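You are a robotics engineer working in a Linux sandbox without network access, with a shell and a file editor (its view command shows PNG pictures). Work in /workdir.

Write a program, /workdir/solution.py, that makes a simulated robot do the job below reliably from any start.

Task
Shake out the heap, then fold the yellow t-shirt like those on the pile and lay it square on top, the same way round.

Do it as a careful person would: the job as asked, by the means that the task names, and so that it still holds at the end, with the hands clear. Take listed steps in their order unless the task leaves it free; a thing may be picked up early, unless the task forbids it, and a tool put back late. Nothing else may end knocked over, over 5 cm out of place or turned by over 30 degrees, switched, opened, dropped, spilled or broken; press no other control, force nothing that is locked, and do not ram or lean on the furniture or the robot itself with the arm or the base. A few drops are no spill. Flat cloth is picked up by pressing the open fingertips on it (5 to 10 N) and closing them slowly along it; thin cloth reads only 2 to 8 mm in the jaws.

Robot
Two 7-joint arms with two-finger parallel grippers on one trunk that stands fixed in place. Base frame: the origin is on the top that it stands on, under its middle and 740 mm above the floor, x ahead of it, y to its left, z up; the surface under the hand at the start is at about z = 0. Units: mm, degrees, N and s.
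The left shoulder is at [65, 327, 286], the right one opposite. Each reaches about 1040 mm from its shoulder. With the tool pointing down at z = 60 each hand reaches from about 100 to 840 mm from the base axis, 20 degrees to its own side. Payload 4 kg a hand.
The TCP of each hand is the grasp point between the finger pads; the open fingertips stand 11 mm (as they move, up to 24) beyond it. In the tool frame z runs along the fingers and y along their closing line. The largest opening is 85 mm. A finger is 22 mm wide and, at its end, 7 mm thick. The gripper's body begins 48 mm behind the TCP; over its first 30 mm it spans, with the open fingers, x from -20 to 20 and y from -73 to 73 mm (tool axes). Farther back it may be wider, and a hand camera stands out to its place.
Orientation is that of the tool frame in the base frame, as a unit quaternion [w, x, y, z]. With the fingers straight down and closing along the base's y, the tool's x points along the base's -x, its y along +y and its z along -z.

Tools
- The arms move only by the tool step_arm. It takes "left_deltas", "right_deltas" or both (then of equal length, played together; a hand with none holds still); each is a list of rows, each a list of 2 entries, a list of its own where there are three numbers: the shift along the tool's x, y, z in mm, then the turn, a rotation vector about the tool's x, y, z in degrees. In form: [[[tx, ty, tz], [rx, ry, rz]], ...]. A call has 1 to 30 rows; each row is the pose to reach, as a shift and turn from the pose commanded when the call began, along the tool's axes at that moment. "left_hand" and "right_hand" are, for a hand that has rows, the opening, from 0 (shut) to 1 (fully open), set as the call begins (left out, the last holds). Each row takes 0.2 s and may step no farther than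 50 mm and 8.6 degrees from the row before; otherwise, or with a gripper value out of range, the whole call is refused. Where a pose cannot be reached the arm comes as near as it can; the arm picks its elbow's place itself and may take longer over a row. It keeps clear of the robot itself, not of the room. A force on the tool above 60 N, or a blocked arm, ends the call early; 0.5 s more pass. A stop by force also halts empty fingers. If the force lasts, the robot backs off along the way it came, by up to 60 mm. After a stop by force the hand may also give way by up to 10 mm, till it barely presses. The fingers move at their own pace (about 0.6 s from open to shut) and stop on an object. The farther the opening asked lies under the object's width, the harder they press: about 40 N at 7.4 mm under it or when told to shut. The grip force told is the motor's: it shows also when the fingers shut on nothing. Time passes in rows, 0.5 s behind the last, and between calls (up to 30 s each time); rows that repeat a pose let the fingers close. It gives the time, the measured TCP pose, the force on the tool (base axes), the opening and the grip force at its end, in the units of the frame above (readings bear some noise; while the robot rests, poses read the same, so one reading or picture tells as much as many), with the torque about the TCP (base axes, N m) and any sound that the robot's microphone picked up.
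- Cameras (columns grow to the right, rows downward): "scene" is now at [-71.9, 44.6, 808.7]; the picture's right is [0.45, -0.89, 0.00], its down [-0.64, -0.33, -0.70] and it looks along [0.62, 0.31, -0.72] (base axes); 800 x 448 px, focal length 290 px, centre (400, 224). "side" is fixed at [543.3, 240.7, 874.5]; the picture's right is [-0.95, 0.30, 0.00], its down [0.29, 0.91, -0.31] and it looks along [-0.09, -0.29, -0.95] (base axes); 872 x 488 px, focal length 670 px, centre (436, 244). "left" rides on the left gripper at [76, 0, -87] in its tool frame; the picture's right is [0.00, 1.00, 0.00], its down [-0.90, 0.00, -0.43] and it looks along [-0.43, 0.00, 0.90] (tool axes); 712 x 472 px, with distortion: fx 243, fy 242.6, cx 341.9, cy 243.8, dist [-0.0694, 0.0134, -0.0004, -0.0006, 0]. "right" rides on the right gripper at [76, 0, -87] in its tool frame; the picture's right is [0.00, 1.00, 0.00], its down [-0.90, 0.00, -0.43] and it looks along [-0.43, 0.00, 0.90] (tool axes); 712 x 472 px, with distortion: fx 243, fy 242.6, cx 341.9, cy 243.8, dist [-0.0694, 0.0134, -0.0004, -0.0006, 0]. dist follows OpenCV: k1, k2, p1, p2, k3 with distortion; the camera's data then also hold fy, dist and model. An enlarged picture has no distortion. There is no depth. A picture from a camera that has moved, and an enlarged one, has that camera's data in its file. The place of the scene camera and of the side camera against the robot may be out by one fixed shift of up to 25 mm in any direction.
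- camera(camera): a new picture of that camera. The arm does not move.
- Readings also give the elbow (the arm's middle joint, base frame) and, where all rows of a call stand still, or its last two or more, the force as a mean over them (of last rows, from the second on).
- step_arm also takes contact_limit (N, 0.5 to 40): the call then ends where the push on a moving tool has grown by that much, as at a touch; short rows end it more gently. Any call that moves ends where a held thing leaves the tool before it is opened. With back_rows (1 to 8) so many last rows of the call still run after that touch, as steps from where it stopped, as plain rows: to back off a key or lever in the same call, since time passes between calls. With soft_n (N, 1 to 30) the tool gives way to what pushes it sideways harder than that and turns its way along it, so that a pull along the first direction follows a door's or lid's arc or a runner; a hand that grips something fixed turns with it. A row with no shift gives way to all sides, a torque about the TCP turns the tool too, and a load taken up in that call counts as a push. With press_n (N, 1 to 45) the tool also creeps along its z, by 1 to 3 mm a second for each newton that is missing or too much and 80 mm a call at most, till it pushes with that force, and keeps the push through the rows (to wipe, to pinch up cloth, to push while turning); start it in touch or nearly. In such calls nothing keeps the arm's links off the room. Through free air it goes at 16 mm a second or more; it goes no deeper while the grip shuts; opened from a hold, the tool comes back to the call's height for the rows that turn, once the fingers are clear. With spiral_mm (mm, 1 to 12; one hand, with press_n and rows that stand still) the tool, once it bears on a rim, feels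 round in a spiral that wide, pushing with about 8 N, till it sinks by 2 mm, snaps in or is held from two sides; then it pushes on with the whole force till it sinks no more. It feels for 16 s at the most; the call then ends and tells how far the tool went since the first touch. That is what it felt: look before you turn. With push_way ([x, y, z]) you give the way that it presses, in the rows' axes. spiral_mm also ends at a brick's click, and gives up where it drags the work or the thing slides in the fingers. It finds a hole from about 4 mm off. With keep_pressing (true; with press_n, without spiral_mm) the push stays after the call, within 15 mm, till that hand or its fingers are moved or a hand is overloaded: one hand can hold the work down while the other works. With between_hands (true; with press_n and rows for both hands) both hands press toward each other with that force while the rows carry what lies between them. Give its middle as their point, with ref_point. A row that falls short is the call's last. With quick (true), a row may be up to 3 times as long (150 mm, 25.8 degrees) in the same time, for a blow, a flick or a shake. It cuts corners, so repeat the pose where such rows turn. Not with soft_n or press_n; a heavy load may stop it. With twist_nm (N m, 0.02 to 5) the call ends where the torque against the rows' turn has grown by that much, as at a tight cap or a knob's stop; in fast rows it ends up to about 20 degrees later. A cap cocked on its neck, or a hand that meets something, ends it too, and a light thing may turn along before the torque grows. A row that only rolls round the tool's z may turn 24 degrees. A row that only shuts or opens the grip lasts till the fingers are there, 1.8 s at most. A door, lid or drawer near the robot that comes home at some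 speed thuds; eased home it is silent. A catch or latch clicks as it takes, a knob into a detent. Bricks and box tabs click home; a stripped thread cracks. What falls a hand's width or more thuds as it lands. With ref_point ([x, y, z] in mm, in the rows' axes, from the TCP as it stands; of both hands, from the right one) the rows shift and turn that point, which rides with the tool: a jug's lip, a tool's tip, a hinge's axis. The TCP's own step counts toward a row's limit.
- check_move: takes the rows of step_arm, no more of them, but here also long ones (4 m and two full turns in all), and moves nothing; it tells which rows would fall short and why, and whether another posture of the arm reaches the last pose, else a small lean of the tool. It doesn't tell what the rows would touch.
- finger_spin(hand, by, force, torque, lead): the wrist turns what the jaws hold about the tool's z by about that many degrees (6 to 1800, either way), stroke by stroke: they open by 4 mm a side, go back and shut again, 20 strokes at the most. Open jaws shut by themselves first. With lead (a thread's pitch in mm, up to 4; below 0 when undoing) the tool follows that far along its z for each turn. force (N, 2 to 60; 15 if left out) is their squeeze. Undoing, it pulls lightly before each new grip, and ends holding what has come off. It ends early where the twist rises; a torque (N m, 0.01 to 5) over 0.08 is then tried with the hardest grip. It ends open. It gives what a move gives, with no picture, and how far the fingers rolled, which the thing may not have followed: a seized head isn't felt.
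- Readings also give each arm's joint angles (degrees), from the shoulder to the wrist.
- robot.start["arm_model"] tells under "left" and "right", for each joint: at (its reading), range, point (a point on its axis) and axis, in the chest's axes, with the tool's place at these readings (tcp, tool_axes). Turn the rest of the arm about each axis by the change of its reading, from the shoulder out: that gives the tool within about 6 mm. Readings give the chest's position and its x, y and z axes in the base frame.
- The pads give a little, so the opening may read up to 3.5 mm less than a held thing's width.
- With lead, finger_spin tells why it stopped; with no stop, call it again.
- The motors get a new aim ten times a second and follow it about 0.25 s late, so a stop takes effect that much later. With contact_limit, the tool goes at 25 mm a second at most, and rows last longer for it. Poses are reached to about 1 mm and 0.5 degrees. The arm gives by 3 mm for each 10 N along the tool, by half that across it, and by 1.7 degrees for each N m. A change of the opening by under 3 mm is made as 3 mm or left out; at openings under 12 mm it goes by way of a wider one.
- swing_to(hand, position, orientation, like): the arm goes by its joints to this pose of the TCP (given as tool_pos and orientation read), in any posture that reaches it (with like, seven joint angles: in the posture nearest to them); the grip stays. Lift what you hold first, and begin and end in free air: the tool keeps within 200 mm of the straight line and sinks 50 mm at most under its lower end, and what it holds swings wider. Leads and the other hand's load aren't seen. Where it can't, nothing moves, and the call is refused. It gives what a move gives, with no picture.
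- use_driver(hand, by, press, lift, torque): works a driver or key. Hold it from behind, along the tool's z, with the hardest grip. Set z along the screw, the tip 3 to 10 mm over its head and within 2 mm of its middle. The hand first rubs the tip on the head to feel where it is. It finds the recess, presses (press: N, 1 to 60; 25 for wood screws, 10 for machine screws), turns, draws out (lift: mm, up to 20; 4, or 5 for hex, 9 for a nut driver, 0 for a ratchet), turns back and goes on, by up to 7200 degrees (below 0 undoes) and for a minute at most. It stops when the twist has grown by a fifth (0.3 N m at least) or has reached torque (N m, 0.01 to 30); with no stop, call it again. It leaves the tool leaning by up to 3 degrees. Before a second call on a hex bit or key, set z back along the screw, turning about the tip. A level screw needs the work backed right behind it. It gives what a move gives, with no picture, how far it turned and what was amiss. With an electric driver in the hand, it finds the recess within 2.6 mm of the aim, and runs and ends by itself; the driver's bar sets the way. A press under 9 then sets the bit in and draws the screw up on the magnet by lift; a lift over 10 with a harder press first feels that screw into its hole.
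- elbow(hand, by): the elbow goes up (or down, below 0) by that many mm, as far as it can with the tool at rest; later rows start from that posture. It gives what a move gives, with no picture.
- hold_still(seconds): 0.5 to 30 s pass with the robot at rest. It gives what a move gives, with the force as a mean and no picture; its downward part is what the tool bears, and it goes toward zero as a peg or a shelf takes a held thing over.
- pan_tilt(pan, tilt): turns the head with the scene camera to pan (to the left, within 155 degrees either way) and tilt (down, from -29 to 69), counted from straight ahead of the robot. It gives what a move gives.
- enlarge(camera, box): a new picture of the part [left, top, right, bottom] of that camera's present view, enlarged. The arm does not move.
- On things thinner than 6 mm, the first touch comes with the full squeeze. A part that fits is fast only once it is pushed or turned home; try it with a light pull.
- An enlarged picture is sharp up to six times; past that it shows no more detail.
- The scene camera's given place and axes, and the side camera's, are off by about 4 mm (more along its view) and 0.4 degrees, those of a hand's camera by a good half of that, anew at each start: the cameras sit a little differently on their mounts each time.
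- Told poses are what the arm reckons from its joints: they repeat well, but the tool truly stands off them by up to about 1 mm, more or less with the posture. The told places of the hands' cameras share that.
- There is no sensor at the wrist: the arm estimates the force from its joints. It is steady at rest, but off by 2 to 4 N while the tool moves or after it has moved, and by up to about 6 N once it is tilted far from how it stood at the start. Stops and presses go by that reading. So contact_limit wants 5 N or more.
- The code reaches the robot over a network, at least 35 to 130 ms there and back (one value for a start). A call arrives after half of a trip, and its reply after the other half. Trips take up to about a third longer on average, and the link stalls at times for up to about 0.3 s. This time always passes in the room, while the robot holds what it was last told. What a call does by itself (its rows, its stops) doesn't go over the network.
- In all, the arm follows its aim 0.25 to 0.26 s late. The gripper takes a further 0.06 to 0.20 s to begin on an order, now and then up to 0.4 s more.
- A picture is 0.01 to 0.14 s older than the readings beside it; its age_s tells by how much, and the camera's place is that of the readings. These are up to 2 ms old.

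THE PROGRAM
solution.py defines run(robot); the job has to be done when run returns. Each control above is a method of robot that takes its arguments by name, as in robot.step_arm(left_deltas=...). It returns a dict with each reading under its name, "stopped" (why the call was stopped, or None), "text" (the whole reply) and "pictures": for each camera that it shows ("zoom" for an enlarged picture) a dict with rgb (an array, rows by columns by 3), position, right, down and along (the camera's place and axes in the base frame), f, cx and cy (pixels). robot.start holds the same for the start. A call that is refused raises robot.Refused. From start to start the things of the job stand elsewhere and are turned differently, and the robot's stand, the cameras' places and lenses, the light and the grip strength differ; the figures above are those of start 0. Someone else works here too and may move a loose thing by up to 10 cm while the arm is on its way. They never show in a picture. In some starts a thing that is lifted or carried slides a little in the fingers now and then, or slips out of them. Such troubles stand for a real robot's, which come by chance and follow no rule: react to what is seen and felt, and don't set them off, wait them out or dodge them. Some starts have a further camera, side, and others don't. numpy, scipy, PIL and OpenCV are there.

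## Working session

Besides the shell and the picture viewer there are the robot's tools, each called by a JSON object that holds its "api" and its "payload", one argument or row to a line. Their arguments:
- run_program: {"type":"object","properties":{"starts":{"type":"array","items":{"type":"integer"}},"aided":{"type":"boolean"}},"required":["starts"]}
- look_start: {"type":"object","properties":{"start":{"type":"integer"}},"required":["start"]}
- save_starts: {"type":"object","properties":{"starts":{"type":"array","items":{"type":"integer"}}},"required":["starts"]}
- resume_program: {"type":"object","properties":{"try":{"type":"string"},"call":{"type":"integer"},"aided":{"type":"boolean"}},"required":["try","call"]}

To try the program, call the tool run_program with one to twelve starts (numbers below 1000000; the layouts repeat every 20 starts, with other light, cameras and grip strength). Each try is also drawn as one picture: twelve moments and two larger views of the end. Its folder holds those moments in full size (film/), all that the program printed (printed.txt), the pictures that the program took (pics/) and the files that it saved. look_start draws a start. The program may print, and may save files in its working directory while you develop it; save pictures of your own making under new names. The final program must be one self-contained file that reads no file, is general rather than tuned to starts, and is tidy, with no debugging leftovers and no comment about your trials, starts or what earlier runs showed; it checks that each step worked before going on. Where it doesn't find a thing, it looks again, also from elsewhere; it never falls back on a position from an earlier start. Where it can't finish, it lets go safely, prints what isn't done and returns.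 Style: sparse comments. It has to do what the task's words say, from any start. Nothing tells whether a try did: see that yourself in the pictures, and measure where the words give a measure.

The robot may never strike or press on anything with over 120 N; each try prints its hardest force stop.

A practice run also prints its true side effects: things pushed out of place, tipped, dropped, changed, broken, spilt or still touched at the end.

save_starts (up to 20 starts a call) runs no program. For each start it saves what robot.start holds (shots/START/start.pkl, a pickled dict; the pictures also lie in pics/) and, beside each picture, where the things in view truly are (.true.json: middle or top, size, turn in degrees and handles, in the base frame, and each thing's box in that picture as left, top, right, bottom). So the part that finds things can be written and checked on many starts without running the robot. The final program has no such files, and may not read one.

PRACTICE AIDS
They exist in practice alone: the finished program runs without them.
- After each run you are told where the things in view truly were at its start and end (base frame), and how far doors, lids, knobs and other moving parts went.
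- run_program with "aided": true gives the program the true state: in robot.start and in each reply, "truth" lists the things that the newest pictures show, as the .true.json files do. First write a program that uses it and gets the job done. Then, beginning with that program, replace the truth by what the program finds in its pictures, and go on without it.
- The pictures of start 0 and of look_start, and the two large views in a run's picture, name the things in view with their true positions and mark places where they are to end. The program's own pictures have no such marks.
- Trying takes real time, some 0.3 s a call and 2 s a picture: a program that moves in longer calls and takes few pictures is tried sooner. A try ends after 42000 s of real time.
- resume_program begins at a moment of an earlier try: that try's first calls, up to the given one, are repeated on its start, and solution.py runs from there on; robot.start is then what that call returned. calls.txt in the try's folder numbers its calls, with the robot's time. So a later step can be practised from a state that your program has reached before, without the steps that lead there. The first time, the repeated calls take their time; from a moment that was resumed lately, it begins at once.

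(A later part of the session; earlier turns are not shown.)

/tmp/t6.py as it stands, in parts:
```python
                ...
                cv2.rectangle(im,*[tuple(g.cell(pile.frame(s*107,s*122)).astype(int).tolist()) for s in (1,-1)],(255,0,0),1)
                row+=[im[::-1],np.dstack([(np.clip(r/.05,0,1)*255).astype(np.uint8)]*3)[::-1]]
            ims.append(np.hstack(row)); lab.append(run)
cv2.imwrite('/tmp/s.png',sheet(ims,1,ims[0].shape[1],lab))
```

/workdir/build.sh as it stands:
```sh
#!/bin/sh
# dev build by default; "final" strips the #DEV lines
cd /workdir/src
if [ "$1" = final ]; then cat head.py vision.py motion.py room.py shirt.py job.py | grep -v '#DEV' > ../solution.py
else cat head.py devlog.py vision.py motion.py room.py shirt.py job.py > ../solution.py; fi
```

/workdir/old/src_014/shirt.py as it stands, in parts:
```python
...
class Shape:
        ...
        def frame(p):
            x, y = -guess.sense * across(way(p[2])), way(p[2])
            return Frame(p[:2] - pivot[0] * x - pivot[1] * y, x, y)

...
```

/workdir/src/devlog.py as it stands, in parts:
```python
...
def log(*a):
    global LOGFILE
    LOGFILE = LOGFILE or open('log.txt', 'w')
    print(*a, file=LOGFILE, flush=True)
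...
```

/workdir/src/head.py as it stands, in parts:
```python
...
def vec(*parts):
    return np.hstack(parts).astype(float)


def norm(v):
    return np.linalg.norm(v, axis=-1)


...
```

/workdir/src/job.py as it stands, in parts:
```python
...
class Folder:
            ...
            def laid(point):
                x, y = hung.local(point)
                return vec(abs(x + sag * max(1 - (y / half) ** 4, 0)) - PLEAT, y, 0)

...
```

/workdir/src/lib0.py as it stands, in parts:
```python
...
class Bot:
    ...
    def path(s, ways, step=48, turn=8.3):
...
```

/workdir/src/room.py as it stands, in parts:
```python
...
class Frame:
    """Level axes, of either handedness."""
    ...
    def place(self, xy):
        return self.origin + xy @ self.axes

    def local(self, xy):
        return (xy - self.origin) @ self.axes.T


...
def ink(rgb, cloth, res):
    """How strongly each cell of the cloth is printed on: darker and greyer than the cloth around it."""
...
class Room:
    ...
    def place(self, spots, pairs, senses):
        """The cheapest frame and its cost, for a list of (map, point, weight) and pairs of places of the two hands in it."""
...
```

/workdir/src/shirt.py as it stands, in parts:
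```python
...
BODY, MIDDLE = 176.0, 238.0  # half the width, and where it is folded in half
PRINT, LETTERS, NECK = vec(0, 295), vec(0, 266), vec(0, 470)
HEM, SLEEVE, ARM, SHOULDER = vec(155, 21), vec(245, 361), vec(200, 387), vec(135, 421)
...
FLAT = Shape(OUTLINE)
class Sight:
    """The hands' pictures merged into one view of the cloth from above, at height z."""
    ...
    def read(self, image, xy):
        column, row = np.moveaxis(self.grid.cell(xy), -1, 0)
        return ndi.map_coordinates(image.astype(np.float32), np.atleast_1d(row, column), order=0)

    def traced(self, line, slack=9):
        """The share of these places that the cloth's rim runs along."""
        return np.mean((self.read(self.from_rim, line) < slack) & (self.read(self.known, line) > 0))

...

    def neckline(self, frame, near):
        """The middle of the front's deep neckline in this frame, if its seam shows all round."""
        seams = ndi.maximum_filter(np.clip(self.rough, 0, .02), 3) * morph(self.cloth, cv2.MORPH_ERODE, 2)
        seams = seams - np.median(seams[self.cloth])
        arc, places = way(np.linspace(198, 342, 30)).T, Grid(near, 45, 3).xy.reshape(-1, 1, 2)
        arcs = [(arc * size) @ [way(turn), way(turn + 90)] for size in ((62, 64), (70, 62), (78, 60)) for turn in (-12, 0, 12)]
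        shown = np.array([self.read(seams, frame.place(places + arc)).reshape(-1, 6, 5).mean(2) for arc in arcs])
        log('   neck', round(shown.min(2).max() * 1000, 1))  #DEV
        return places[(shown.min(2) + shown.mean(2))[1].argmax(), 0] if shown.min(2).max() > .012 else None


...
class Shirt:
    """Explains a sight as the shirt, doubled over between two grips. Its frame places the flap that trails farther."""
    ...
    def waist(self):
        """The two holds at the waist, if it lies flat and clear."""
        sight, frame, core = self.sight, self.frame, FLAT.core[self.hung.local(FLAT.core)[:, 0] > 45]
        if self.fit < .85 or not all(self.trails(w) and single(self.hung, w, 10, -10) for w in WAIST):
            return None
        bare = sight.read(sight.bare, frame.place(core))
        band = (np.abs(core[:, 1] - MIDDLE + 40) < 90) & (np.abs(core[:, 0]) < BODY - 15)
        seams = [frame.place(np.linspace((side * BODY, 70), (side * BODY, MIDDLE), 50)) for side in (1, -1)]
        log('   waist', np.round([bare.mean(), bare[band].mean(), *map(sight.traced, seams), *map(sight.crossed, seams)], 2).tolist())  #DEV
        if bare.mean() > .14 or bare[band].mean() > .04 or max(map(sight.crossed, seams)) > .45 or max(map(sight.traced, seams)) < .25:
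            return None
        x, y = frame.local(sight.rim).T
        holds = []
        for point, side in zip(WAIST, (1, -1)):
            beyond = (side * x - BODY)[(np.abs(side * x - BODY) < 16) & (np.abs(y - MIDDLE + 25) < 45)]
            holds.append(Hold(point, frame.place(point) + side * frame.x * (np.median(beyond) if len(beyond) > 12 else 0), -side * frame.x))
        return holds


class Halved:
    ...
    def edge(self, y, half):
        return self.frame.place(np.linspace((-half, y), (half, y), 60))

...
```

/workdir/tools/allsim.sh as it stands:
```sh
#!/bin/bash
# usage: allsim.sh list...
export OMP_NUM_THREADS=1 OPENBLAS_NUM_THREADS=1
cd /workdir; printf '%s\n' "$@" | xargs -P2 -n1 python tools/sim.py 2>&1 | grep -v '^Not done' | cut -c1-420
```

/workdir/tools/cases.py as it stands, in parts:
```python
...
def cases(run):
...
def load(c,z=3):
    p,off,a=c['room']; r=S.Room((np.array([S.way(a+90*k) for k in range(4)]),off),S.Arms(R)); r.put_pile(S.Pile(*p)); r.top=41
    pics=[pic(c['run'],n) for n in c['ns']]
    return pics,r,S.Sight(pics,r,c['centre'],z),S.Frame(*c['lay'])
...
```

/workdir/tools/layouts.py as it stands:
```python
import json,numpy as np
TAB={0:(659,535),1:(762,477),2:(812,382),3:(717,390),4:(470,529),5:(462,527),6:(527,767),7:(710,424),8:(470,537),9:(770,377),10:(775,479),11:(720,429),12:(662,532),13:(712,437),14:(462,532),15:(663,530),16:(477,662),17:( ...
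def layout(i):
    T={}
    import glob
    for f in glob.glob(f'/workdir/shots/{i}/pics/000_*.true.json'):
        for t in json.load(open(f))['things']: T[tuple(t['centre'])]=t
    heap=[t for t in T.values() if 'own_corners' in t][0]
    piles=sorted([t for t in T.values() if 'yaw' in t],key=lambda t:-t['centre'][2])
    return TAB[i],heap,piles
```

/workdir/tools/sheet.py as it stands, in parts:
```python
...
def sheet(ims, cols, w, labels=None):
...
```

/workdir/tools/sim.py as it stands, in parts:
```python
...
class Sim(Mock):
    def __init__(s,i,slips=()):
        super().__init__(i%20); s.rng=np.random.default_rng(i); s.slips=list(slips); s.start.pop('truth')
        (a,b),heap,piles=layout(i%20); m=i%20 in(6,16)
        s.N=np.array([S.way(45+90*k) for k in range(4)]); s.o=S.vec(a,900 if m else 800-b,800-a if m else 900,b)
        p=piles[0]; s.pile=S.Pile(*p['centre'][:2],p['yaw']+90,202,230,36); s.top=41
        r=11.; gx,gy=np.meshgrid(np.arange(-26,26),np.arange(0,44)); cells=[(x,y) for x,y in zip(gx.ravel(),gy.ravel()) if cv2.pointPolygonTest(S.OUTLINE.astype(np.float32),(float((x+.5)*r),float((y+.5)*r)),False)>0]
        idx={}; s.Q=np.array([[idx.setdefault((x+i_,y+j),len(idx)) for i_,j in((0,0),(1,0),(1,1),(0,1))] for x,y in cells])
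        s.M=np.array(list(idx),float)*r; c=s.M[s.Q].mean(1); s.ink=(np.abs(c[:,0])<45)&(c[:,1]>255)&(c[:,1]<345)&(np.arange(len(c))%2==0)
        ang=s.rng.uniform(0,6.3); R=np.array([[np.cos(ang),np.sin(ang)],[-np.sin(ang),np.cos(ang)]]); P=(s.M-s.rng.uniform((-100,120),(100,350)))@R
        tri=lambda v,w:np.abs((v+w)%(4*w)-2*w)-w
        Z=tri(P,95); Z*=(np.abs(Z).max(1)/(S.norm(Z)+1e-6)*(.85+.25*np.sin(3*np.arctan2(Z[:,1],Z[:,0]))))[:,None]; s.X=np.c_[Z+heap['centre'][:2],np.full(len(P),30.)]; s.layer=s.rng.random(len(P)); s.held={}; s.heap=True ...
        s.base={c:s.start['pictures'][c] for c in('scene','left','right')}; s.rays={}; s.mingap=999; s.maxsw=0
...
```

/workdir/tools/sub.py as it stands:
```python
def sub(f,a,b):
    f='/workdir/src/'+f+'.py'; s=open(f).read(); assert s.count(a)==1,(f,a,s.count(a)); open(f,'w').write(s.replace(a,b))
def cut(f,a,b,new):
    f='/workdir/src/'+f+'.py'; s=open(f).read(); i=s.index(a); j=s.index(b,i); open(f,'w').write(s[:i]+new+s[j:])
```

View /workdir/v/plans.png

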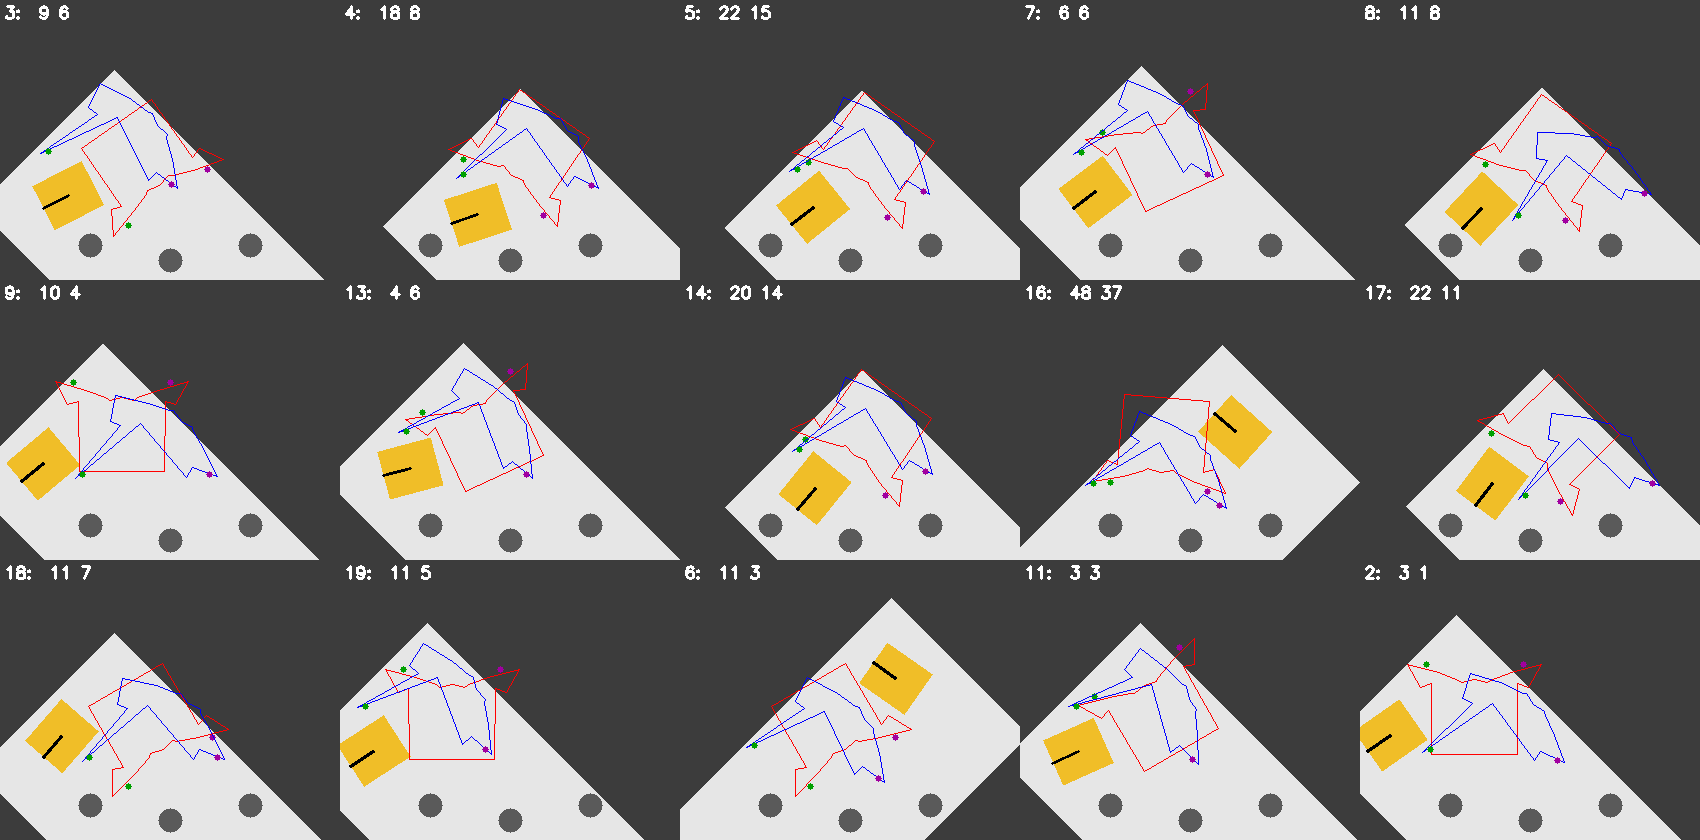

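```bash
cd /workdir && python - <<'EOF'
import sys; sys.path.insert(0,'/workdir/tools')
from sub import sub,cut
sub('room',"""                'seen': np.clip((30 - edge) / 30, 0, 1),\n""","")
sub('job',"""            spots += [('seen', laid(vec(x, 0)), 2) for x in (-BODY, -BODY / 2, BODY / 2, BODY)]\n""","")
EOF
./build.sh; cat > /tmp/t8.py <<'EOF'
import sys,glob,os; sys.path[:0]=['/workdir','/workdir/tools']
from cases import *; import cv2; from sheet import sheet; from scipy import ndimage as ndi
for run,t in [(200,145.2),(202,143.8),(203,100.3),(203,134.5),(206,213.8),(206,246.8),(208,242.9),(215,142.5),(222,224.6),(226,147.5),(231,138),(233,305.8),(236,220.6)]:
    run=('016' if run<220 else '017')+f'_start{run}'
    c=[c for c in cases(run) if c['t']==t][0]; g=c['grips']
    pics,room,sight,lay=load(c); meant=tuple(g) if c['kind']=='pair' else None
    sh=S.Shirt(sight,lay,c['span'],meant); f=sh.frame
    def letters(f):
        x,y=f.local(sight.points).T; w=sight.ink[sight.cloth]*np.clip(np.abs(x)-15,0,25)*(np.abs(x)<70)
        p=ndi.gaussian_filter1d(np.histogram(y,np.arange(210,321),weights=w)[0],5); return 210+p.argmax(),round(p.max(),1)
    real=room.inside; room.inside=lambda xy:np.minimum(real(xy),f.local(xy)[...,1]-20) if g[0][1]>238 else real(xy)
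    s2=S.Shirt(S.Sight(pics,room,c['centre'],3),lay,c['span'],meant); l2=letters(s2.frame)
    print(run[9:],t,'letters',letters(f),'hidden',l2,'waist err',f.local(s2.frame.place(S.WAIST))[:,1].round()-241,'->',f.local(s2.frame.place(S.WAIST+(0,l2[0]-260)))[:,1].round()-241, 'truth', f.local(c['truth'][:,:2]).round().tolist())
EOF
python /tmp/t8.py
```

```text
200 145.2 letters (np.int64(256), np.float64(123.2)) hidden (np.int64(243), np.float64(118.2)) waist err [23.  6.] -> [  6. -11.] truth [[184.0, -2.0], [-151.0, 1.0], [-239.0, 353.0], [256.0, 373.0], [2.0, 312.0]]
202 143.8 letters (np.int64(261), np.float64(161.5)) hidden (np.int64(255), np.float64(165.2)) waist err [9. 4.] -> [ 4. -1.] truth [[179.0, 6.0], [-163.0, 2.0], [-245.0, 345.0], [258.0, 372.0], [3.0, 277.0]]
203 100.3 letters (np.int64(255), np.float64(110.9)) hidden (np.int64(252), np.float64(110.1)) waist err [3. 2.] -> [-5. -6.] truth [[-81.0, 112.0], [177.0, -11.0], [265.0, 358.0], [-200.0, 336.0], [10.0, 285.0]]
203 134.5 letters (np.int64(255), np.float64(130.5)) hidden (np.int64(254), np.float64(130.9)) waist err [1. 1.] -> [-5. -5.] truth [[-150.0, 45.0], [177.0, -10.0], [269.0, 351.0], [-242.0, 363.0], [12.0, 271.0]]
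206 213.8 letters (np.int64(257), np.float64(133.3)) hidden (np.int64(250), np.float64(133.9)) waist err [7. 7.] -> [-3. -3.] truth [[182.0, -3.0], [-156.0, 21.0], [-255.0, 379.0], [249.0, 389.0], [-13.0, 303.0]]
206 246.8 letters (np.int64(263), np.float64(145.3)) hidden (np.int64(263), np.float64(145.3)) waist err [0. 0.] -> [3. 3.] truth [[181.0, 8.0], [-31.0, 121.0], [-122.0, 366.0], [237.0, 334.0], [8.0, 470.0]]
208 242.9 letters (np.int64(284), np.float64(0.5)) hidden (np.int64(296), np.float64(0.5)) waist err [ -5. -26.] -> [31. 10.] truth [[174.0, 7.0], [-153.0, 14.0], [-270.0, 305.0], [247.0, 355.0], [-6.0, 273.0]]
215 142.5 letters (np.int64(262), np.float64(140.9)) hidden (np.int64(239), np.float64(136.8)) waist err [21. 26.] -> [0. 5.] truth [[180.0, 3.0], [-169.0, 14.0], [-247.0, 373.0], [262.0, 364.0], [6.0, 293.0]]
222 224.6 letters (np.int64(244), np.float64(27.2)) hidden (np.int64(260), np.float64(59.4)) waist err [ -9. -29.] -> [ -9. -29.] truth [[-170.0, 4.0], [168.0, 10.0], [248.0, 370.0], [-248.0, 332.0], [7.0, 252.0]]
226 147.5 letters (np.int64(250), np.float64(130.0)) hidden (np.int64(251), np.float64(129.7)) waist err [-1. -1.] -> [-10. -10.] truth [[-177.0, 4.0], [155.0, 22.0], [259.0, 359.0], [-268.0, 381.0], [-4.0, 297.0]]
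231 138 letters (np.int64(250), np.float64(29.9)) hidden (np.int64(263), np.float64(37.6)) waist err [ -8. -21.] -> [ -5. -18.] truth [[-163.0, -1.0], [171.0, 2.0], [243.0, 355.0], [-245.0, 325.0], [15.0, 256.0]]
233 305.8 letters (np.int64(273), np.float64(93.1)) hidden (np.int64(273), np.float64(93.1)) waist err [0. 0.] -> [13. 13.] truth [[147.0, -3.0], [-160.0, 10.0], [-161.0, 278.0], [133.0, 403.0], [33.0, 454.0]]
236 220.6 letters (np.int64(271), np.float64(88.0)) hidden (np.int64(271), np.float64(88.0)) waist err [0. 0.] -> [11. 11.] truth [[162.0, 6.0], [-164.0, 13.0], [-156.0, 408.0], [229.0, 307.0], [-7.0, 419.0]]
```

```bash
cd /workdir && python - <<'EOF'
import sys; sys.path.insert(0,'/workdir/tools')
from sub import sub,cut
sub('shirt',"vec(0, 266)","vec(0, 260)")
sub('shirt','''    def neckline(self''','''    def lettering(self, frame):
        """How far along this frame the print's row of letters lies from its place, or nought if it does not show."""
        x, y = frame.local(self.points).T
        weights = self.ink[self.cloth] * np.clip(np.abs(x) - 15, 0, 25) * (np.abs(x) < 70)
        rows = ndi.gaussian_filter1d(np.histogram(y - LETTERS[1], np.arange(-40.5, 41), weights=weights)[0], 5)
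        log('   letters', rows.argmax() - 40, round(rows.max()))  #DEV
        return (rows.argmax() - 40) * (rows.max() > 70)

    def neckline(self''')
sub('shirt','''        x, y = frame.local(sight.rim).T
        holds = []''','''        if max(sight.traced(frame.place(FLAT.edge[norm(FLAT.edge - (0, y)) < 150])) for y in (0, 2 * MIDDLE)) < .3:
            frame = Frame(frame(0, sight.lettering(frame)), frame.x, frame.y)
        x, y = frame.local(sight.rim).T
        holds = []''')
s=open('/workdir/tools/sim.py').read()
s=s.replace("s.ink=(np.abs(c[:,0])<45)&(c[:,1]>255)&(c[:,1]<345)&(np.arange(len(c))%2==0)","s.ink=(np.abs(c[:,0])<33)&(c[:,1]>275)&(c[:,1]<345)&(np.arange(len(c))%2==0)|(np.abs(c[:,0])<55)&(np.abs(c[:,1]-260)<5)")
open('/workdir/tools/sim.py','w').write(s)
EOF
./build.sh; tools/allsim.sh 5 37 57 25 14 4 17 16 36 56 8 19; for m in 5 37 57 25 14 4 17 16; do grep -h -E "letters|halved" /tmp/m$m/log.txt | cut -c1-250; done
```

```text
5 DONE t 194 cpu 15 gap 28 sw 157 [] [(31, '\nright fast 25'), (189, '\nleft fast 28')]
37 DONE t 236 cpu 18 gap 32 sw 103 [] [(30, '\nright fast 18'), (235, '\nleft fast 22')]
25 DONE t 194 cpu 13 gap 28 sw 157 [] [(31, '\nright fast 25'), (189, '\nleft fast 27')]
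57 DONE t 359 cpu 23 gap 32 sw 85 [] [(30, '\nright fast 18')]
14 DONE t 199 cpu 14 gap 33 sw 101 [] [(30, '\nright fast 19'), (197, '\nleft fast 19')]
4 DONE t 195 cpu 14 gap 34 sw 61 [] [(31, '\nright fast 23')]
17 DONE t 252 cpu 17 gap 32 sw 114 [] [(30, '\nright fast 18'), (251, '\nleft fast 41')]
16 DONE t 207 cpu 14 gap 45 sw 87 [] [(102, '\nleft fast 20'), (114, '\nright fast 26'), (180, '\nleft fast 19')]
36 DONE t 208 cpu 14 gap 45 sw 120 [] [(102, '\nleft fast 20'), (114, '\nright fast 21'), (124, '\nright fast 35'), (127, '\nright fast 22'), (133, '\nright fast 28'), (181, '\nleft fast 19')]
56 DONE t 257 cpu 16 gap 58 sw 87 [] [(100, '\nleft fast 19'), (168, '\nright fast 26')]
8 DONE t 342 cpu 23 gap 32 sw 86 [] [(30, '\nright fast 19'), (149, '\nleft fast 21'), (186, '\nleft fast 18'), (236, '\nleft HITS at [207.  57.  39.]'), (238, '\nrow 0 close: arms 262 mast -7')]
19 DONE t 399 cpu 27 gap 51 sw 72 [] []
   letters 0 190
   halved [ 480. -206.] 130 length 242 skew 0 mark 49.0 [0.0, 0.0, 0.0, 0.0, -0.0]
   letters -2 194
   halved [ 470. -226.] 130 length 242 skew 0 mark 48.0 [0.0, 0.0, 0.0, 0.0, -0.0]
   letters -1 192
   halved [ 481. -215.] 135 length 242 skew 0 mark 48.0 [0.0, 0.0, 0.0, 0.0, -0.0]
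   letters 0 194
   halved [ 481. -206.] 130 length 242 skew 0 mark 48.0 [0.0, 0.0, 0.0, 0.0, -0.0]
   halved [ 392. -217.] 70 length 242 skew 0 mark 48.0 [0.0, 0.0, 0.0, 0.0, -0.0]
   halved [382. -35.] 25 length 240 skew 0 mark 47.0 [0.0, 0.0, 0.117, 0.0, -0.0]
   halved [ 412. -207.] 70 length 243 skew 0 mark 48.0 [0.0, 0.0, 0.0, 0.0, -0.0]
   halved [322.  23.] 70 length 242 skew 0 mark 48.0 [0.0, 0.0, 0.067, 0.0, -0.0]
```

```bash
cd /workdir && cp -r src old/src_018
```

```text
(no output)
```

{"api": "run_program", "payload": {
  "starts": [240,243,244,245,247,248,249,250,254,256,257,258],
  "aided": true
}}

```text
start 240: the program ran to its end; ended at 309 s after 185 calls; force stops 0; side effects: none; picture: runs/018_start240/film.png
truly, at the start (base frame, mm): yellow t-shirt middle [623.0, 85.0, 35.0], its own corners (two of the hem, then the upper outer ends) [[676.0, 146.0, 2.0], [643.0, 75.0, 1.0], [535.0, 133.0, 1.0], [717.0, 88.0, 3.0]], the middle of its top edge [525.0, 44.0, 2.0], 18% lying open; folded yellow t-shirt middle [329.0, 371.0, 31.0], turned 59.0 degrees; folded yellow t-shirt middle [322.0, 368.0, 10.0], turned 57.0 degrees
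truly, at the end (base frame, mm): yellow t-shirt middle [335.0, 362.0, 52.0], its own corners (two of the hem, then the upper outer ends) [[256.0, 342.0, 53.0], [252.0, 438.0, 43.0], [320.0, 332.0, 42.0], [294.0, 373.0, 58.0]], the middle of its top edge [235.0, 437.0, 52.0], 29% lying open; folded yellow t-shirt middle [329.0, 371.0, 31.0], turned 59.0 degrees; folded yellow t-shirt middle [322.0, 368.0, 10.0], turned 57.0 degrees

start 243: the program ran to its end; ended at 296 s after 168 calls; force stops 0; side effects: none; picture: runs/018_start243/film.png
truly, at the start (base frame, mm): yellow t-shirt middle [537.0, 203.0, 35.0], its own corners (two of the hem, then the upper outer ends) [[590.0, 264.0, 2.0], [558.0, 193.0, 1.0], [449.0, 251.0, 1.0], [632.0, 206.0, 3.0]], the middle of its top edge [439.0, 162.0, 2.0], 17% lying open; folded yellow t-shirt middle [267.0, 421.0, 31.0], turned 27.0 degrees; folded yellow t-shirt middle [267.0, 422.0, 10.0], turned 25.0 degrees
truly, at the end (base frame, mm): yellow t-shirt middle [274.0, 409.0, 56.0], its own corners (two of the hem, then the upper outer ends) [[208.0, 507.0, 43.0], [244.0, 503.0, 43.0], [283.0, 419.0, 42.0], [262.0, 447.0, 70.0]], the middle of its top edge [224.0, 522.0, 48.0], 28% lying open; folded yellow t-shirt middle [267.0, 421.0, 31.0], turned 27.0 degrees; folded yellow t-shirt middle [267.0, 421.0, 10.0], turned 25.0 degrees

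start 244: the program ran to its end; ended at 236 s after 144 calls; force stops 0; side effects: none; picture: runs/018_start244/film.png
truly, at the start (base frame, mm): yellow t-shirt middle [469.0, -51.0, 35.0], its own corners (two of the hem, then the upper outer ends) [[503.0, 22.0, 2.0], [491.0, -56.0, 1.0], [371.0, -30.0, 1.0], [559.0, -22.0, 3.0]], the middle of its top edge [386.0, -118.0, 2.0], 18% lying open; folded yellow t-shirt middle [188.0, 134.0, 31.0], turned 18.0 degrees; folded yellow t-shirt middle [183.0, 131.0, 10.0], turned 16.0 degrees
truly, at the end (base frame, mm): yellow t-shirt middle [189.0, 131.0, 53.0], its own corners (two of the hem, then the upper outer ends) [[161.0, 220.0, 43.0], [200.0, 248.0, 43.0], [171.0, 128.0, 50.0], [231.0, 183.0, 43.0]], the middle of its top edge [159.0, 255.0, 59.0], 29% lying open

start 245: the program ran to its end; ended at 490 s after 309 calls; force stops 0; side effects: none; picture: runs/018_start245/film.png
truly, at the start (base frame, mm): yellow t-shirt middle [412.0, -23.0, 35.0], its own corners (two of the hem, then the upper outer ends) [[466.0, 37.0, 2.0], [432.0, -33.0, 1.0], [325.0, 28.0, 1.0], [506.0, -22.0, 3.0]], the middle of its top edge [312.0, -61.0, 2.0], 17% lying open; folded yellow t-shirt middle [219.0, 154.0, 31.0], turned 39.0 degrees; folded yellow t-shirt middle [222.0, 157.0, 10.0], turned 38.0 degrees
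truly, at the end (base frame, mm): yellow t-shirt middle [219.0, 146.0, 54.0], its own corners (two of the hem, then the upper outer ends) [[146.0, 233.0, 43.0], [177.0, 259.0, 43.0], [197.0, 140.0, 56.0], [243.0, 174.0, 47.0]], the middle of its top edge [144.0, 250.0, 52.0], 28% lying open

start 247: the program ran to its end; ended at 455 s after 270 calls; force stops 0; side effects: none; picture: runs/018_start247/film.png
truly, at the start (base frame, mm): yellow t-shirt middle [527.0, 268.0, 35.0], its own corners (two of the hem, then the upper outer ends) [[580.0, 330.0, 2.0], [548.0, 258.0, 1.0], [439.0, 315.0, 1.0], [622.0, 272.0, 3.0]], the middle of its top edge [430.0, 226.0, 2.0], 17% lying open; folded yellow t-shirt middle [282.0, 391.0, 31.0], turned 37.0 degrees; folded yellow t-shirt middle [286.0, 395.0, 10.0], turned 35.0 degrees
truly, at the end (base frame, mm): yellow t-shirt middle [522.0, 186.0, 2.0], its own corners (two of the hem, then the upper outer ends) [[230.0, 182.0, 2.0], [428.0, -78.0, 3.0], [740.0, 91.0, -80.0], [475.0, 460.0, 9.0]], the middle of its top edge [567.0, 215.0, 2.0], 76% lying open; folded yellow t-shirt middle [282.0, 391.0, 31.0], turned 37.0 degrees; folded yellow t-shirt middle [286.0, 395.0, 10.0], turned 35.0 degrees
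Not done: the shirt is not folded and stacked

start 248: the program ran to its end; ended at 374 s after 216 calls; force stops 0; side effects: none; picture: runs/018_start248/film.png
truly, at the start (base frame, mm): yellow t-shirt middle [480.0, -55.0, 35.0], its own corners (two of the hem, then the upper outer ends) [[528.0, 10.0, 2.0], [502.0, -64.0, 1.0], [389.0, -15.0, 1.0], [575.0, -45.0, 3.0]], the middle of its top edge [386.0, -104.0, 2.0], 17% lying open; folded yellow t-shirt middle [214.0, 202.0, 31.0], turned 47.0 degrees; folded yellow t-shirt middle [211.0, 201.0, 10.0], turned 46.0 degrees
truly, at the end (base frame, mm): yellow t-shirt middle [214.0, 200.0, 53.0], its own corners (two of the hem, then the upper outer ends) [[147.0, 282.0, 43.0], [170.0, 300.0, 43.0], [189.0, 179.0, 51.0], [237.0, 254.0, 43.0]], the middle of its top edge [127.0, 293.0, 56.0], 28% lying open

start 249: the program ran to its end; ended at 245 s after 145 calls; force stops 0; side effects: none; picture: runs/018_start249/film.png
truly, at the start (base frame, mm): yellow t-shirt middle [518.0, 326.0, 35.0], its own corners (two of the hem, then the upper outer ends) [[581.0, 378.0, 2.0], [537.0, 313.0, 1.0], [440.0, 389.0, 1.0], [613.0, 314.0, 3.0]], the middle of its top edge [415.0, 303.0, 2.0], 17% lying open; folded yellow t-shirt middle [315.0, 524.0, 31.0], turned 40.0 degrees; folded yellow t-shirt middle [317.0, 527.0, 10.0], turned 39.0 degrees
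truly, at the end (base frame, mm): yellow t-shirt middle [323.0, 518.0, 53.0], its own corners (two of the hem, then the upper outer ends) [[242.0, 582.0, 43.0], [285.0, 609.0, 43.0], [325.0, 511.0, 42.0], [299.0, 566.0, 57.0]], the middle of its top edge [243.0, 620.0, 44.0], 29% lying open; folded yellow t-shirt middle [315.0, 524.0, 31.0], turned 40.0 degrees; folded yellow t-shirt middle [317.0, 527.0, 10.0], turned 39.0 degrees

start 250: the program ran to its end; ended at 301 s after 181 calls; force stops 0; side effects: none; picture: runs/018_start250/film.png
truly, at the start (base frame, mm): yellow t-shirt middle [660.0, 170.0, 35.0], its own corners (two of the hem, then the upper outer ends) [[718.0, 226.0, 2.0], [679.0, 158.0, 1.0], [576.0, 225.0, 1.0], [754.0, 164.0, 3.0]], the middle of its top edge [558.0, 138.0, 2.0], 17% lying open; folded yellow t-shirt middle [364.0, 379.0, 31.0], turned 21.0 degrees; folded yellow t-shirt middle [361.0, 377.0, 10.0], turned 20.0 degrees
truly, at the end (base frame, mm): yellow t-shirt middle [365.0, 377.0, 54.0], its own corners (two of the hem, then the upper outer ends) [[289.0, 471.0, 43.0], [358.0, 493.0, 43.0], [349.0, 389.0, 42.0], [347.0, 392.0, 59.0]], the middle of its top edge [320.0, 494.0, 57.0], 30% lying open; folded yellow t-shirt middle [364.0, 379.0, 31.0], turned 21.0 degrees; folded yellow t-shirt middle [361.0, 377.0, 10.0], turned 20.0 degrees

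start 254: the program ran to its end; ended at 243 s after 144 calls; force stops 0; side effects: none; picture: runs/018_start254/film.png
truly, at the start (base frame, mm): yellow t-shirt middle [468.0, -64.0, 35.0], its own corners (two of the hem, then the upper outer ends) [[533.0, -17.0, 2.0], [486.0, -79.0, 1.0], [393.0, 2.0, 1.0], [561.0, -83.0, 3.0]], the middle of its top edge [363.0, -82.0, 2.0], 17% lying open; folded yellow t-shirt middle [215.0, 146.0, 31.0], turned 51.0 degrees; folded yellow t-shirt middle [208.0, 144.0, 10.0], turned 50.0 degrees
truly, at the end (base frame, mm): yellow t-shirt middle [219.0, 142.0, 52.0], its own corners (two of the hem, then the upper outer ends) [[148.0, 197.0, 43.0], [174.0, 256.0, 43.0], [203.0, 137.0, 50.0], [223.0, 205.0, 42.0]], the middle of its top edge [126.0, 225.0, 41.0], 29% lying open

start 256: the program ran to its end; ended at 246 s after 146 calls; force stops 0; side effects: none; picture: runs/018_start256/film.png
truly, at the start (base frame, mm): yellow t-shirt middle [229.0, -511.0, 35.0], its own corners (two of the hem, then the upper outer ends) [[296.0, -556.0, 2.0], [221.0, -533.0, 1.0], [264.0, -418.0, 1.0], [244.0, -605.0, 3.0]], the middle of its top edge [175.0, -419.0, 2.0], 17% lying open; folded yellow t-shirt middle [447.0, -184.0, 31.0], turned -42.0 degrees; folded yellow t-shirt middle [447.0, -179.0, 10.0], turned -43.0 degrees
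truly, at the end (base frame, mm): yellow t-shirt middle [444.0, -186.0, 54.0], its own corners (two of the hem, then the upper outer ends) [[504.0, -74.0, 43.0], [542.0, -137.0, 43.0], [421.0, -182.0, 42.0], [474.0, -162.0, 56.0]], the middle of its top edge [534.0, -103.0, 55.0], 28% lying open

start 257: the program ran to its end; ended at 423 s after 237 calls; force stops 0; side effects: none; picture: runs/018_start257/film.png
truly, at the start (base frame, mm): yellow t-shirt middle [500.0, -58.0, 35.0], its own corners (two of the hem, then the upper outer ends) [[573.0, -24.0, 2.0], [514.0, -76.0, 1.0], [440.0, 22.0, 1.0], [587.0, -95.0, 3.0]], the middle of its top edge [393.0, -54.0, 2.0], 17% lying open; folded yellow t-shirt middle [234.0, 157.0, 31.0], turned 53.0 degrees; folded yellow t-shirt middle [226.0, 154.0, 10.0], turned 52.0 degrees
truly, at the end (base frame, mm): yellow t-shirt middle [235.0, 140.0, 55.0], its own corners (two of the hem, then the upper outer ends) [[164.0, 221.0, 43.0], [166.0, 261.0, 43.0], [209.0, 146.0, 51.0], [265.0, 162.0, 42.0]], the middle of its top edge [145.0, 222.0, 51.0], 29% lying open

start 258: the program ran to its end; ended at 241 s after 145 calls; force stops 0; side effects: none; picture: runs/018_start258/film.png
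truly, at the start (base frame, mm): yellow t-shirt middle [490.0, 256.0, 35.0], its own corners (two of the hem, then the upper outer ends) [[538.0, 320.0, 2.0], [512.0, 247.0, 1.0], [399.0, 297.0, 1.0], [584.0, 266.0, 3.0]], the middle of its top edge [395.0, 208.0, 2.0], 17% lying open; folded yellow t-shirt middle [347.0, 447.0, 31.0], turned 49.0 degrees; folded yellow t-shirt middle [341.0, 447.0, 10.0], turned 47.0 degrees
truly, at the end (base frame, mm): yellow t-shirt middle [354.0, 445.0, 52.0], its own corners (two of the hem, then the upper outer ends) [[256.0, 505.0, 43.0], [309.0, 540.0, 43.0], [336.0, 428.0, 43.0], [340.0, 501.0, 49.0]], the middle of its top edge [262.0, 532.0, 46.0], 30% lying open; folded yellow t-shirt middle [348.0, 449.0, 31.0], turned 48.0 degrees; folded yellow t-shirt middle [343.0, 449.0, 10.0], turned 46.0 degrees
```

```bash
cd /workdir; for r in 240 243 244 245 247 248 249 250 254 256 257 258; do echo == $r; grep -v '^  #' runs/018_start$r/log.txt | grep -v -E "sight|ink|neck|TRUE|^felt|^pile" | cut -c1-165; done | head -230
```

```text
== 240
plan tail right right 0.0 [ 210. -250.] 45
plan tail right left 0.1 [320. 230.] -90
plan tail left right 0.0 [ 300. -210.] 50
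plan ends right 0.5 [320. -50.] 5 1.0
span 530
shirt fit 0.94 [153.  19.] [-237.  370.] up False [200. 387.] [245. 361.] [155.  21.]e [-237.  370.]right
   pairs 1.0[200. 387.][-237.  370.]1
LOST the cloth slipped out
plan tail right left 0.2 [530. 210.] -115
plan ends right 0.9 [300. -90.] 10 1.0
span 530
shirt fit 0.95 [153.  19.] [-237.  370.] up False [200. 387.] [245. 361.] [155.  21.]e [-237.  370.]right
   pairs 1.9[200. 387.][-237.  370.]1
span 453
shirt fit 0.92 [200. 387.] [-237.  370.] up True [-155.   21.] [155.  75.] [-155.   75.] [245. 361.]e [-245.  361.]e
   waist [0.01, 0.0, 0.6, 1.0, 0.0, 0.0]
   halve 0.0 1.8 5.5
span 280
   halved [ 506. -114.] 145 length 239 skew 0 mark 49.0 [0.0, 0.0, 0.0, 0.018, 0.028]
   stack 5.8 side 1 gap 29 mast [236, 159, 236, 158] [287. -88.   0. -35.   4.  -3.] [ 430. -187.    0.  -35.   -4.    3.] | [324. 508. 254. -34.   7.  -4.] [463. 40
stack [-7. -2.] 1.8 [219. 229.] 62.0 mark [  1. -49.] out 8
== 243
plan tail right right 0.0 [ 140. -150.] 45
plan tail right left 0.3 [580. 190.] -145
plan tail left right 0.1 [230. -50.] 45
plan ends right 6.0 [380. 260.] -15 1.0
span 477
shirt fit 0.94 [159. 157.] [-237.  370.] up True [-155.   21.] [-237.  370.]right
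   pairs 56.9[-155.   21.][-237.  370.]1 73.0[-155.   21.][-237.  370.]0
plan tail right left 0.8 [490. 280.] -130
plan ends right 6.5 [380. 260.] -15 1.0
span 530
shirt fit 0.96 [159.  37.] [-237.  370.] up False [200. 387.] [245. 361.] [155.  21.]e [-237.  370.]right
   pairs 9.6[200. 387.][-237.  370.]1 13.1[245. 361.][-237.  370.]1
span 453
shirt fit 0.92 [200. 387.] [-237.  370.] up True [155.  21.] [155.  75.] [245. 361.]e
   waist [0.0, 0.0, 1.0, 0.44, 0.0, 0.0]
   halve 0.2 6.6 10.5
span 280
   halved [586.  72.] 126 length 243 skew 12.0 mark 54.0 [0.0, 0.067, 0.0, 0.006, 0.017]
   stack 8.5 side 1 gap 70 mast [236, 150, 236, 102] [387. 167.   0. 126.   3.  -4.] [490.  27.   0. -54.  -3.   4.] | [337. 539. 252. 115.   3.  -7.] [406. 379. 252
stack [ 2. -9.] -2.7 [197. 221.] 84.0 mark [-12. -44.] out 7
== 244
plan tail right right 0.1 [ 220. -410.] 60
plan tail right left 0.4 [510. 160.] -115
plan tail left right 9.4 [ 430. -300.] 95
plan ends right 7.9 [ 320. -100.] 0 1.0
span 530
shirt fit 0.95 [129.  19.] [-189.  397.] up False [200. 387.] [245. 361.] [155.  21.]e [-189.  397.]right
   pairs 15.1[200. 387.][-189.  397.]1 16.9[245. 361.][-189.  397.]1 33.8[155.  21.][200. 387.]1
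span 455
shirt fit 0.93 [200. 387.] [-189.  397.] up True [155.  21.] [-155.   21.] [155.  75.] [-155.   75.] [-245.  361.]e
   waist [0.01, 0.0, 0.88, 1.0, 0.0, 0.0]
   halve 0.0 26.2 23.5
span 280
   halved [ 495. -195.] 141 length 250 skew 12.0 mark 60.0 [0.0, 0.0, 0.0, 0.003, 0.021]
   stack 29.6 side -1 gap 24 mast [78, 20, 213, 150] [408.   7.   0. -39.   4.  -3.] [ 544. -101.    0.  -39.   -4.    3.] | [ 59. 172. 252. -75.   2.  -8.] [105.   
stack [-1.  7.] -0.6 [200. 239.] 66.0 mark [-16. -52.] out 13
== 245
plan tail right right 0.1 [ 190. -440.] 60
plan tail right left 0.5 [510. 160.] -115
plan tail left right 15.8 [ 450. -320.] 95
plan ends right 12.8 [330. -50.] -10 1.0
span 530
shirt fit 0.91 [153.  19.] [-165.  409.] up False [200. 387.] [245. 361.] [155.  21.]e [-165.  409.]right
   pairs 23.9[245. 361.][-165.  409.]1 24.3[200. 387.][-165.  409.]1 29.3[155.  21.][200. 387.]1 48.7[155.  21.][245. 361.]1
span 424
shirt fit 0.8 [245. 361.] [-165.  409.] up False
   pairs
plan tail right right 0.3 [ 430. -490.] 115
plan tail right left 0.7 [510. 160.] -115
LOST no end of the shirt lies within reach
plan tail right right 0.2 [ 190. -440.] 60
plan tail right left 0.8 [510. 160.] -115
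plan tail left right 17.2 [ 450. -320.] 95
plan ends right 13.0 [330. -50.] -10 1.0
span 445
shirt fit 0.92 [  3. 448.] [ 9. 19.] up False [ 9. 19.]right
   pairs
plan tail right right 0.3 [690.  40.] -160
plan tail right left 1.3 [660.  60.] -140
plan tail left right 19.2 [ 380. -320.] 85
plan ends right 15.3 [330. -50.] -10 1.0
span 530
shirt fit 0.97 [129.  19.] [-237.  370.] up False [200. 387.] [155.  21.]e [-237.  370.]right
   pairs 14.3[200. 387.][-237.  370.]1 28.5[155.  21.][200. 387.]1
span 464
shirt fit 0.92 [200. 387.] [-237.  370.] up True [155.  21.] [155.  75.] [-245.  361.]e
   waist [0.0, 0.0, 1.0, 0.34, 0.0, 0.38]
   halve 0.0 6.5 9.0
span 280
   halved [ 451. -228.] 111 length 239 skew 2.9999999999999996 mark 55.0 [0.0, 0.0, 0.0, 0.016, 0.028]
   stack 11.3 side -1 gap 24 mast [70, 114, 236, 182] [480. -10.   0. -69.   2.  -5.] [ 541. -173.    0.  -69.   -2.    5.] | [ 81. 145. 254. -53.   5.  -6.] [186.  
stack [-5.  3.] -0.1 [205. 234.] 68.0 mark [ -6. -55.] out 7
== 247
plan tail right right 0.0 [ 140. -150.] 40
plan tail right left 0.2 [610. 160.] -150
plan tail left right 0.0 [250. -90.] 45
plan ends right 5.7 [360. 190.] -20 1.0
span 492
shirt fit 0.91 [129.  19.] [-117.  430.] up False [200. 387.] [245. 361.] [155.  21.]e [-117.  430.]right
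   pairs 17.3[155.  21.][200. 387.]1 22.9[155.  21.][245. 361.]1
span 411
shirt fit 0.96 [155.  21.] [200. 387.] up True [-155.   21.] [-155.   75.] [155.  21.]e [245. 361.]e
   waist [0.0, 0.0, 0.9, 1.0, 0.0, 0.0]
   halve 0.2 12.2 12.6
span 280
   halved [276. -35.] 45 length 249 skew 0 mark 70.0 [0.0, 0.0, 0.0, 0.008, 0.02]
   pairs
plan tail left right 0.1 [220. -30.] 35
plan ends right 8.3 [410. 180.] -5 1.0
span 382
shirt fit 0.72 [  3. 448.] [ 9. 19.] up False
   pairs
plan tail right right 0.3 [ 190. -220.] 55
plan tail right left 0.9 [610. 160.] -150
plan tail left right 0.9 [ 330. -130.] 65
LOST no end of the shirt lies within reach
plan tail left right 0.3 [590. 300.] -130
plan tail right left 0.4 [610. 160.] -150
plan tail left right 0.3 [ 310. -130.] 60
plan ends right 7.2 [380. 190.] -15 1.0
span 471
shirt fit 0.92 [159.  85.] [-243.  352.] up True [200. 387.] [245. 361.] [155.  21.]e [-243.  352.]right
   pairs 10.4[200. 387.][-243.  352.]1 14.5[245. 361.][-243.  352.]1
span 454
== 248
plan tail right right 0.1 [ 210. -410.] 60
plan tail right left 0.6 [500. 160.] -115
plan tail left right 11.2 [ 670. -120.] 165
plan ends right 9.2 [ 210. -220.] 5 1.0
span 530
shirt fit 0.95 [159.  37.] [-189.  397.] up False [245. 361.] [155.  21.]e [-189.  397.]right
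   pairs 12.8[245. 361.][-189.  397.]1
span 494
shirt fit 0.93 [245. 361.] [-189.  397.] up False [155.  21.] [-155.   21.] [155.  75.] [-245.  361.]e
   pairs 19.6[155.  75.][-155.   21.]1 19.7[155.  21.][-155.   21.]1
span 315
shirt fit 0.91 [155.  75.] [-155.   21.] up False [-155.   75.] [155.  21.]e [-155.   21.]e
   pairs 48.4[155.  21.][-155.   75.]1 51.8[155.  21.][-155.   75.]0 62.8[155.  21.][-155.   21.]1
plan tail left right 11.4 [ 670. -120.] 165
plan ends right 10.7 [ 220. -210.] 10 1.0
span 512
shirt fit 0.91 [159.  85.] [-213.  382.] up False [200. 387.] [245. 361.] [155.  21.]e [-213.  382.]right
   pairs 8.4[200. 387.][-213.  382.]1 10.3[245. 361.][-213.  382.]1
span 462
shirt fit 0.96 [200. 387.] [-213.  382.] up True [-155.   75.] [-245.  361.]e
   waist [0.0, 0.0, 0.6, 1.0, 0.0, 0.0]
   halve 0.1 7.2 7.7
span 280
   halved [ 493. -183.] 141 length 248 skew 12.0 mark 61.0 [0.0, 0.0, 0.0, 0.016, 0.027]
   stack 13.3 side -1 gap 29 mast [96, 139, 236, 186] [407.  19.   0. -39.   4.  -3.] [542. -89.   0. -39.  -4.   3.] | [ 80. 173. 252. -45.  13. -13.] [202.  49. 25
stack [-3.  6.] -1.2 [197. 238.] 68.0 mark [-14. -46.] out 14
== 249
plan tail right right 0.0 [ 140. -150.] 50
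plan tail right left 0.3 [580. 190.] -145
plan tail left right 0.0 [230. -30.] 45
plan ends right 3.3 [280.  90.] 0 1.0
span 530
shirt fit 0.95 [153.  19.] [-237.  370.] up False [200. 387.] [245. 361.] [155.  21.]e [-237.  370.]right
   pairs 6.7[200. 387.][-237.  370.]1 7.3[245. 361.][-237.  370.]1
span 445
shirt fit 0.94 [200. 387.] [-237.  370.] up True [155.  21.] [155.  75.] [-155.   75.]
   waist [0.01, 0.0, 1.0, 1.0, 0.0, 0.0]
   letters 2 94
   halve 0.0 3.9 8.9
span 280
   halved [628. 138.] 145 length 250 skew 18.0 mark 65.0 [0.0, 0.0, 0.0, 0.006, 0.016]
   stack 7.4 side 1 gap 29 mast [236, 144, 236, 108] [409. 164.   0. -35.   4.  -3.] [552.  64.   0. -35.  -4.   3.] | [359. 652. 253. -51.   5.  -6.] [457. 507. 253
stack [-0.  0.] 1.9 [215. 235.] 58.0 mark [-18. -40.] out 14
== 250
plan tail right right 0.0 [ 230. -370.] 85
plan tail right left 0.1 [630. 120.] -155
plan tail left right 0.0 [ 260. -120.] 40
plan ends right 2.7 [300. -40.] 10 1.0
span 530
shirt fit 0.95 [159.  37.] [-141.  421.] up False [155.  21.]e [-141.  421.]right
   pairs
plan tail left right 0.9 [ 390. -160.] 65
plan ends right 3.7 [300. -30.] 5 1.0
span 530
shirt fit 0.93 [105.  19.] [-189.  397.] up False [200. 387.] [245. 361.] [155.  75.] [155.  21.]e [-189.  397.]right
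   pairs 5.8[200. 387.][-189.  397.]1
span 455
shirt fit 0.95 [240. 346.] [-243.  352.] up True [155.  21.] [-155.   21.] [155.  75.] [-155.   75.] [245. 361.]e [-245.  361.]e
   waist [0.0, 0.0, 1.0, 1.0, 0.0, 0.0]
   halve 0.0 0.7 4.0
span 280
   halved [552. -46.] 140 length 243 skew -3.6739403974420594e-16 mark 53.0 [0.0, 0.0, 0.0, 0.008, 0.023]
   stack 2.8 side 1 gap 29 mast [236, 154, 236, 140] [337.  -2.   0. -40.   4.  -3.] [ 471. -113.    0.  -40.   -4.    3.] | [443. 490. 253. -70.   3.  -8.] [495. 32
stack [-0.  5.] 0.4 [225. 235.] 60.0 mark [ -5. -54.] out 9
== 254
plan tail right right 0.1 [ 210. -420.] 60
plan tail right left 0.6 [510. 170.] -115
plan tail left right 14.6 [ 450. -310.] 95
plan ends right 13.8 [330. -40.] -10 1.0
span 530
shirt fit 0.94 [153.  19.] [-237.  370.] up False [200. 387.] [155.  21.]e [-237.  370.]right
   pairs 13.1[200. 387.][-237.  370.]1 29.8[155.  21.][200. 387.]1
span 459
shirt fit 0.95 [200. 387.] [-237.  370.] up True [155.  75.] [-155.   75.] [-245.  361.]e
   waist [0.01, 0.0, 1.0, 1.0, 0.0, 0.0]
   letters 4 121
   halve 0.0 8.0 10.0
span 280
   halved [ 496. -196.] 131 length 247 skew 15.0 mark 62.0 [0.0, 0.0, 0.0, 0.002, 0.014]
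   stack 14.5 side -1 gap 21 mast [36, 158, 236, 178] [447.  18.   0. -49.   3.  -4.] [ 561. -113.    0.  -49.   -3.    4.] | [ 86. 106. 253. -40.   6.  -5.] [219.  
stack [ 1. -0.] 0.5 [211. 238.] 58.0 mark [-19. -44.] out 8
== 256
plan tail right right 0.5 [560. 230.] -140
plan tail right left 1.1 [510. 230.] -135
plan tail left right 4.2 [ 270. -180.] 95
plan ends right 37.3 [190. 130.] -10 1.0
span 530
shirt fit 0.94 [159.  61.] [-243.  352.] up False [200. 387.] [-200.  387.] [155.  21.]e [-243.  352.]right
   pairs 46.2[200. 387.][-243.  352.]1 48.9[200. 387.][-200.  387.]1 80.6[155.  21.][200. 387.]1 81.3[200. 387.][-200.  387.]0 89.8[200. 387.][-243.  352.]0
span 452
shirt fit 0.96 [200. 387.] [-243.  352.] up True [-155.   21.] [-155.   75.] [245. 361.]e [-245.  361.]e
   waist [0.0, 0.0, 0.0, 0.96, 0.0, 0.0]
   halve 1.1 16.4 19.5
span 280
   halved [434. -55.] 113 length 234 skew 15.0 mark 57.0 [0.0, 0.0, 0.0, 0.016, 0.025]
   stack 2.4 side 1 gap 29 mast [213, 236, 217, 219] [262.  83.   0. -67.   2.  -5.] [330. -77.   0. -67.  -2.   5.] | [ 581. -201.  253. -136.    6.  -18.] [ 461. -
stack [2. 4.] 0.3 [215. 228.] 60.0 mark [-14. -47.] out 11
== 257
plan tail right right 0.1 [ 210. -420.] 60
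plan tail right left 0.7 [540. 140.] -120
plan tail left right 19.4 [ 450. -310.] 95
plan ends right 14.7 [ 180. -240.] 0 1.0
```

```bash
cd /workdir && python - <<'EOF'
s=open('/tmp/t6.py').read()
s=s.replace("row+=[im[::-1],np.dstack([(np.clip(r/.05,0,1)*255).astype(np.uint8)]*3)[::-1]]","row+=[im[::-1]]").replace("sheet(ims,1,","sheet(ims,3,")
open('/workdir/tools/packets.py','w').write(s)
EOF
python tools/packets.py $(cd runs; ls -d 018_*)
```

```text
(no output)
```

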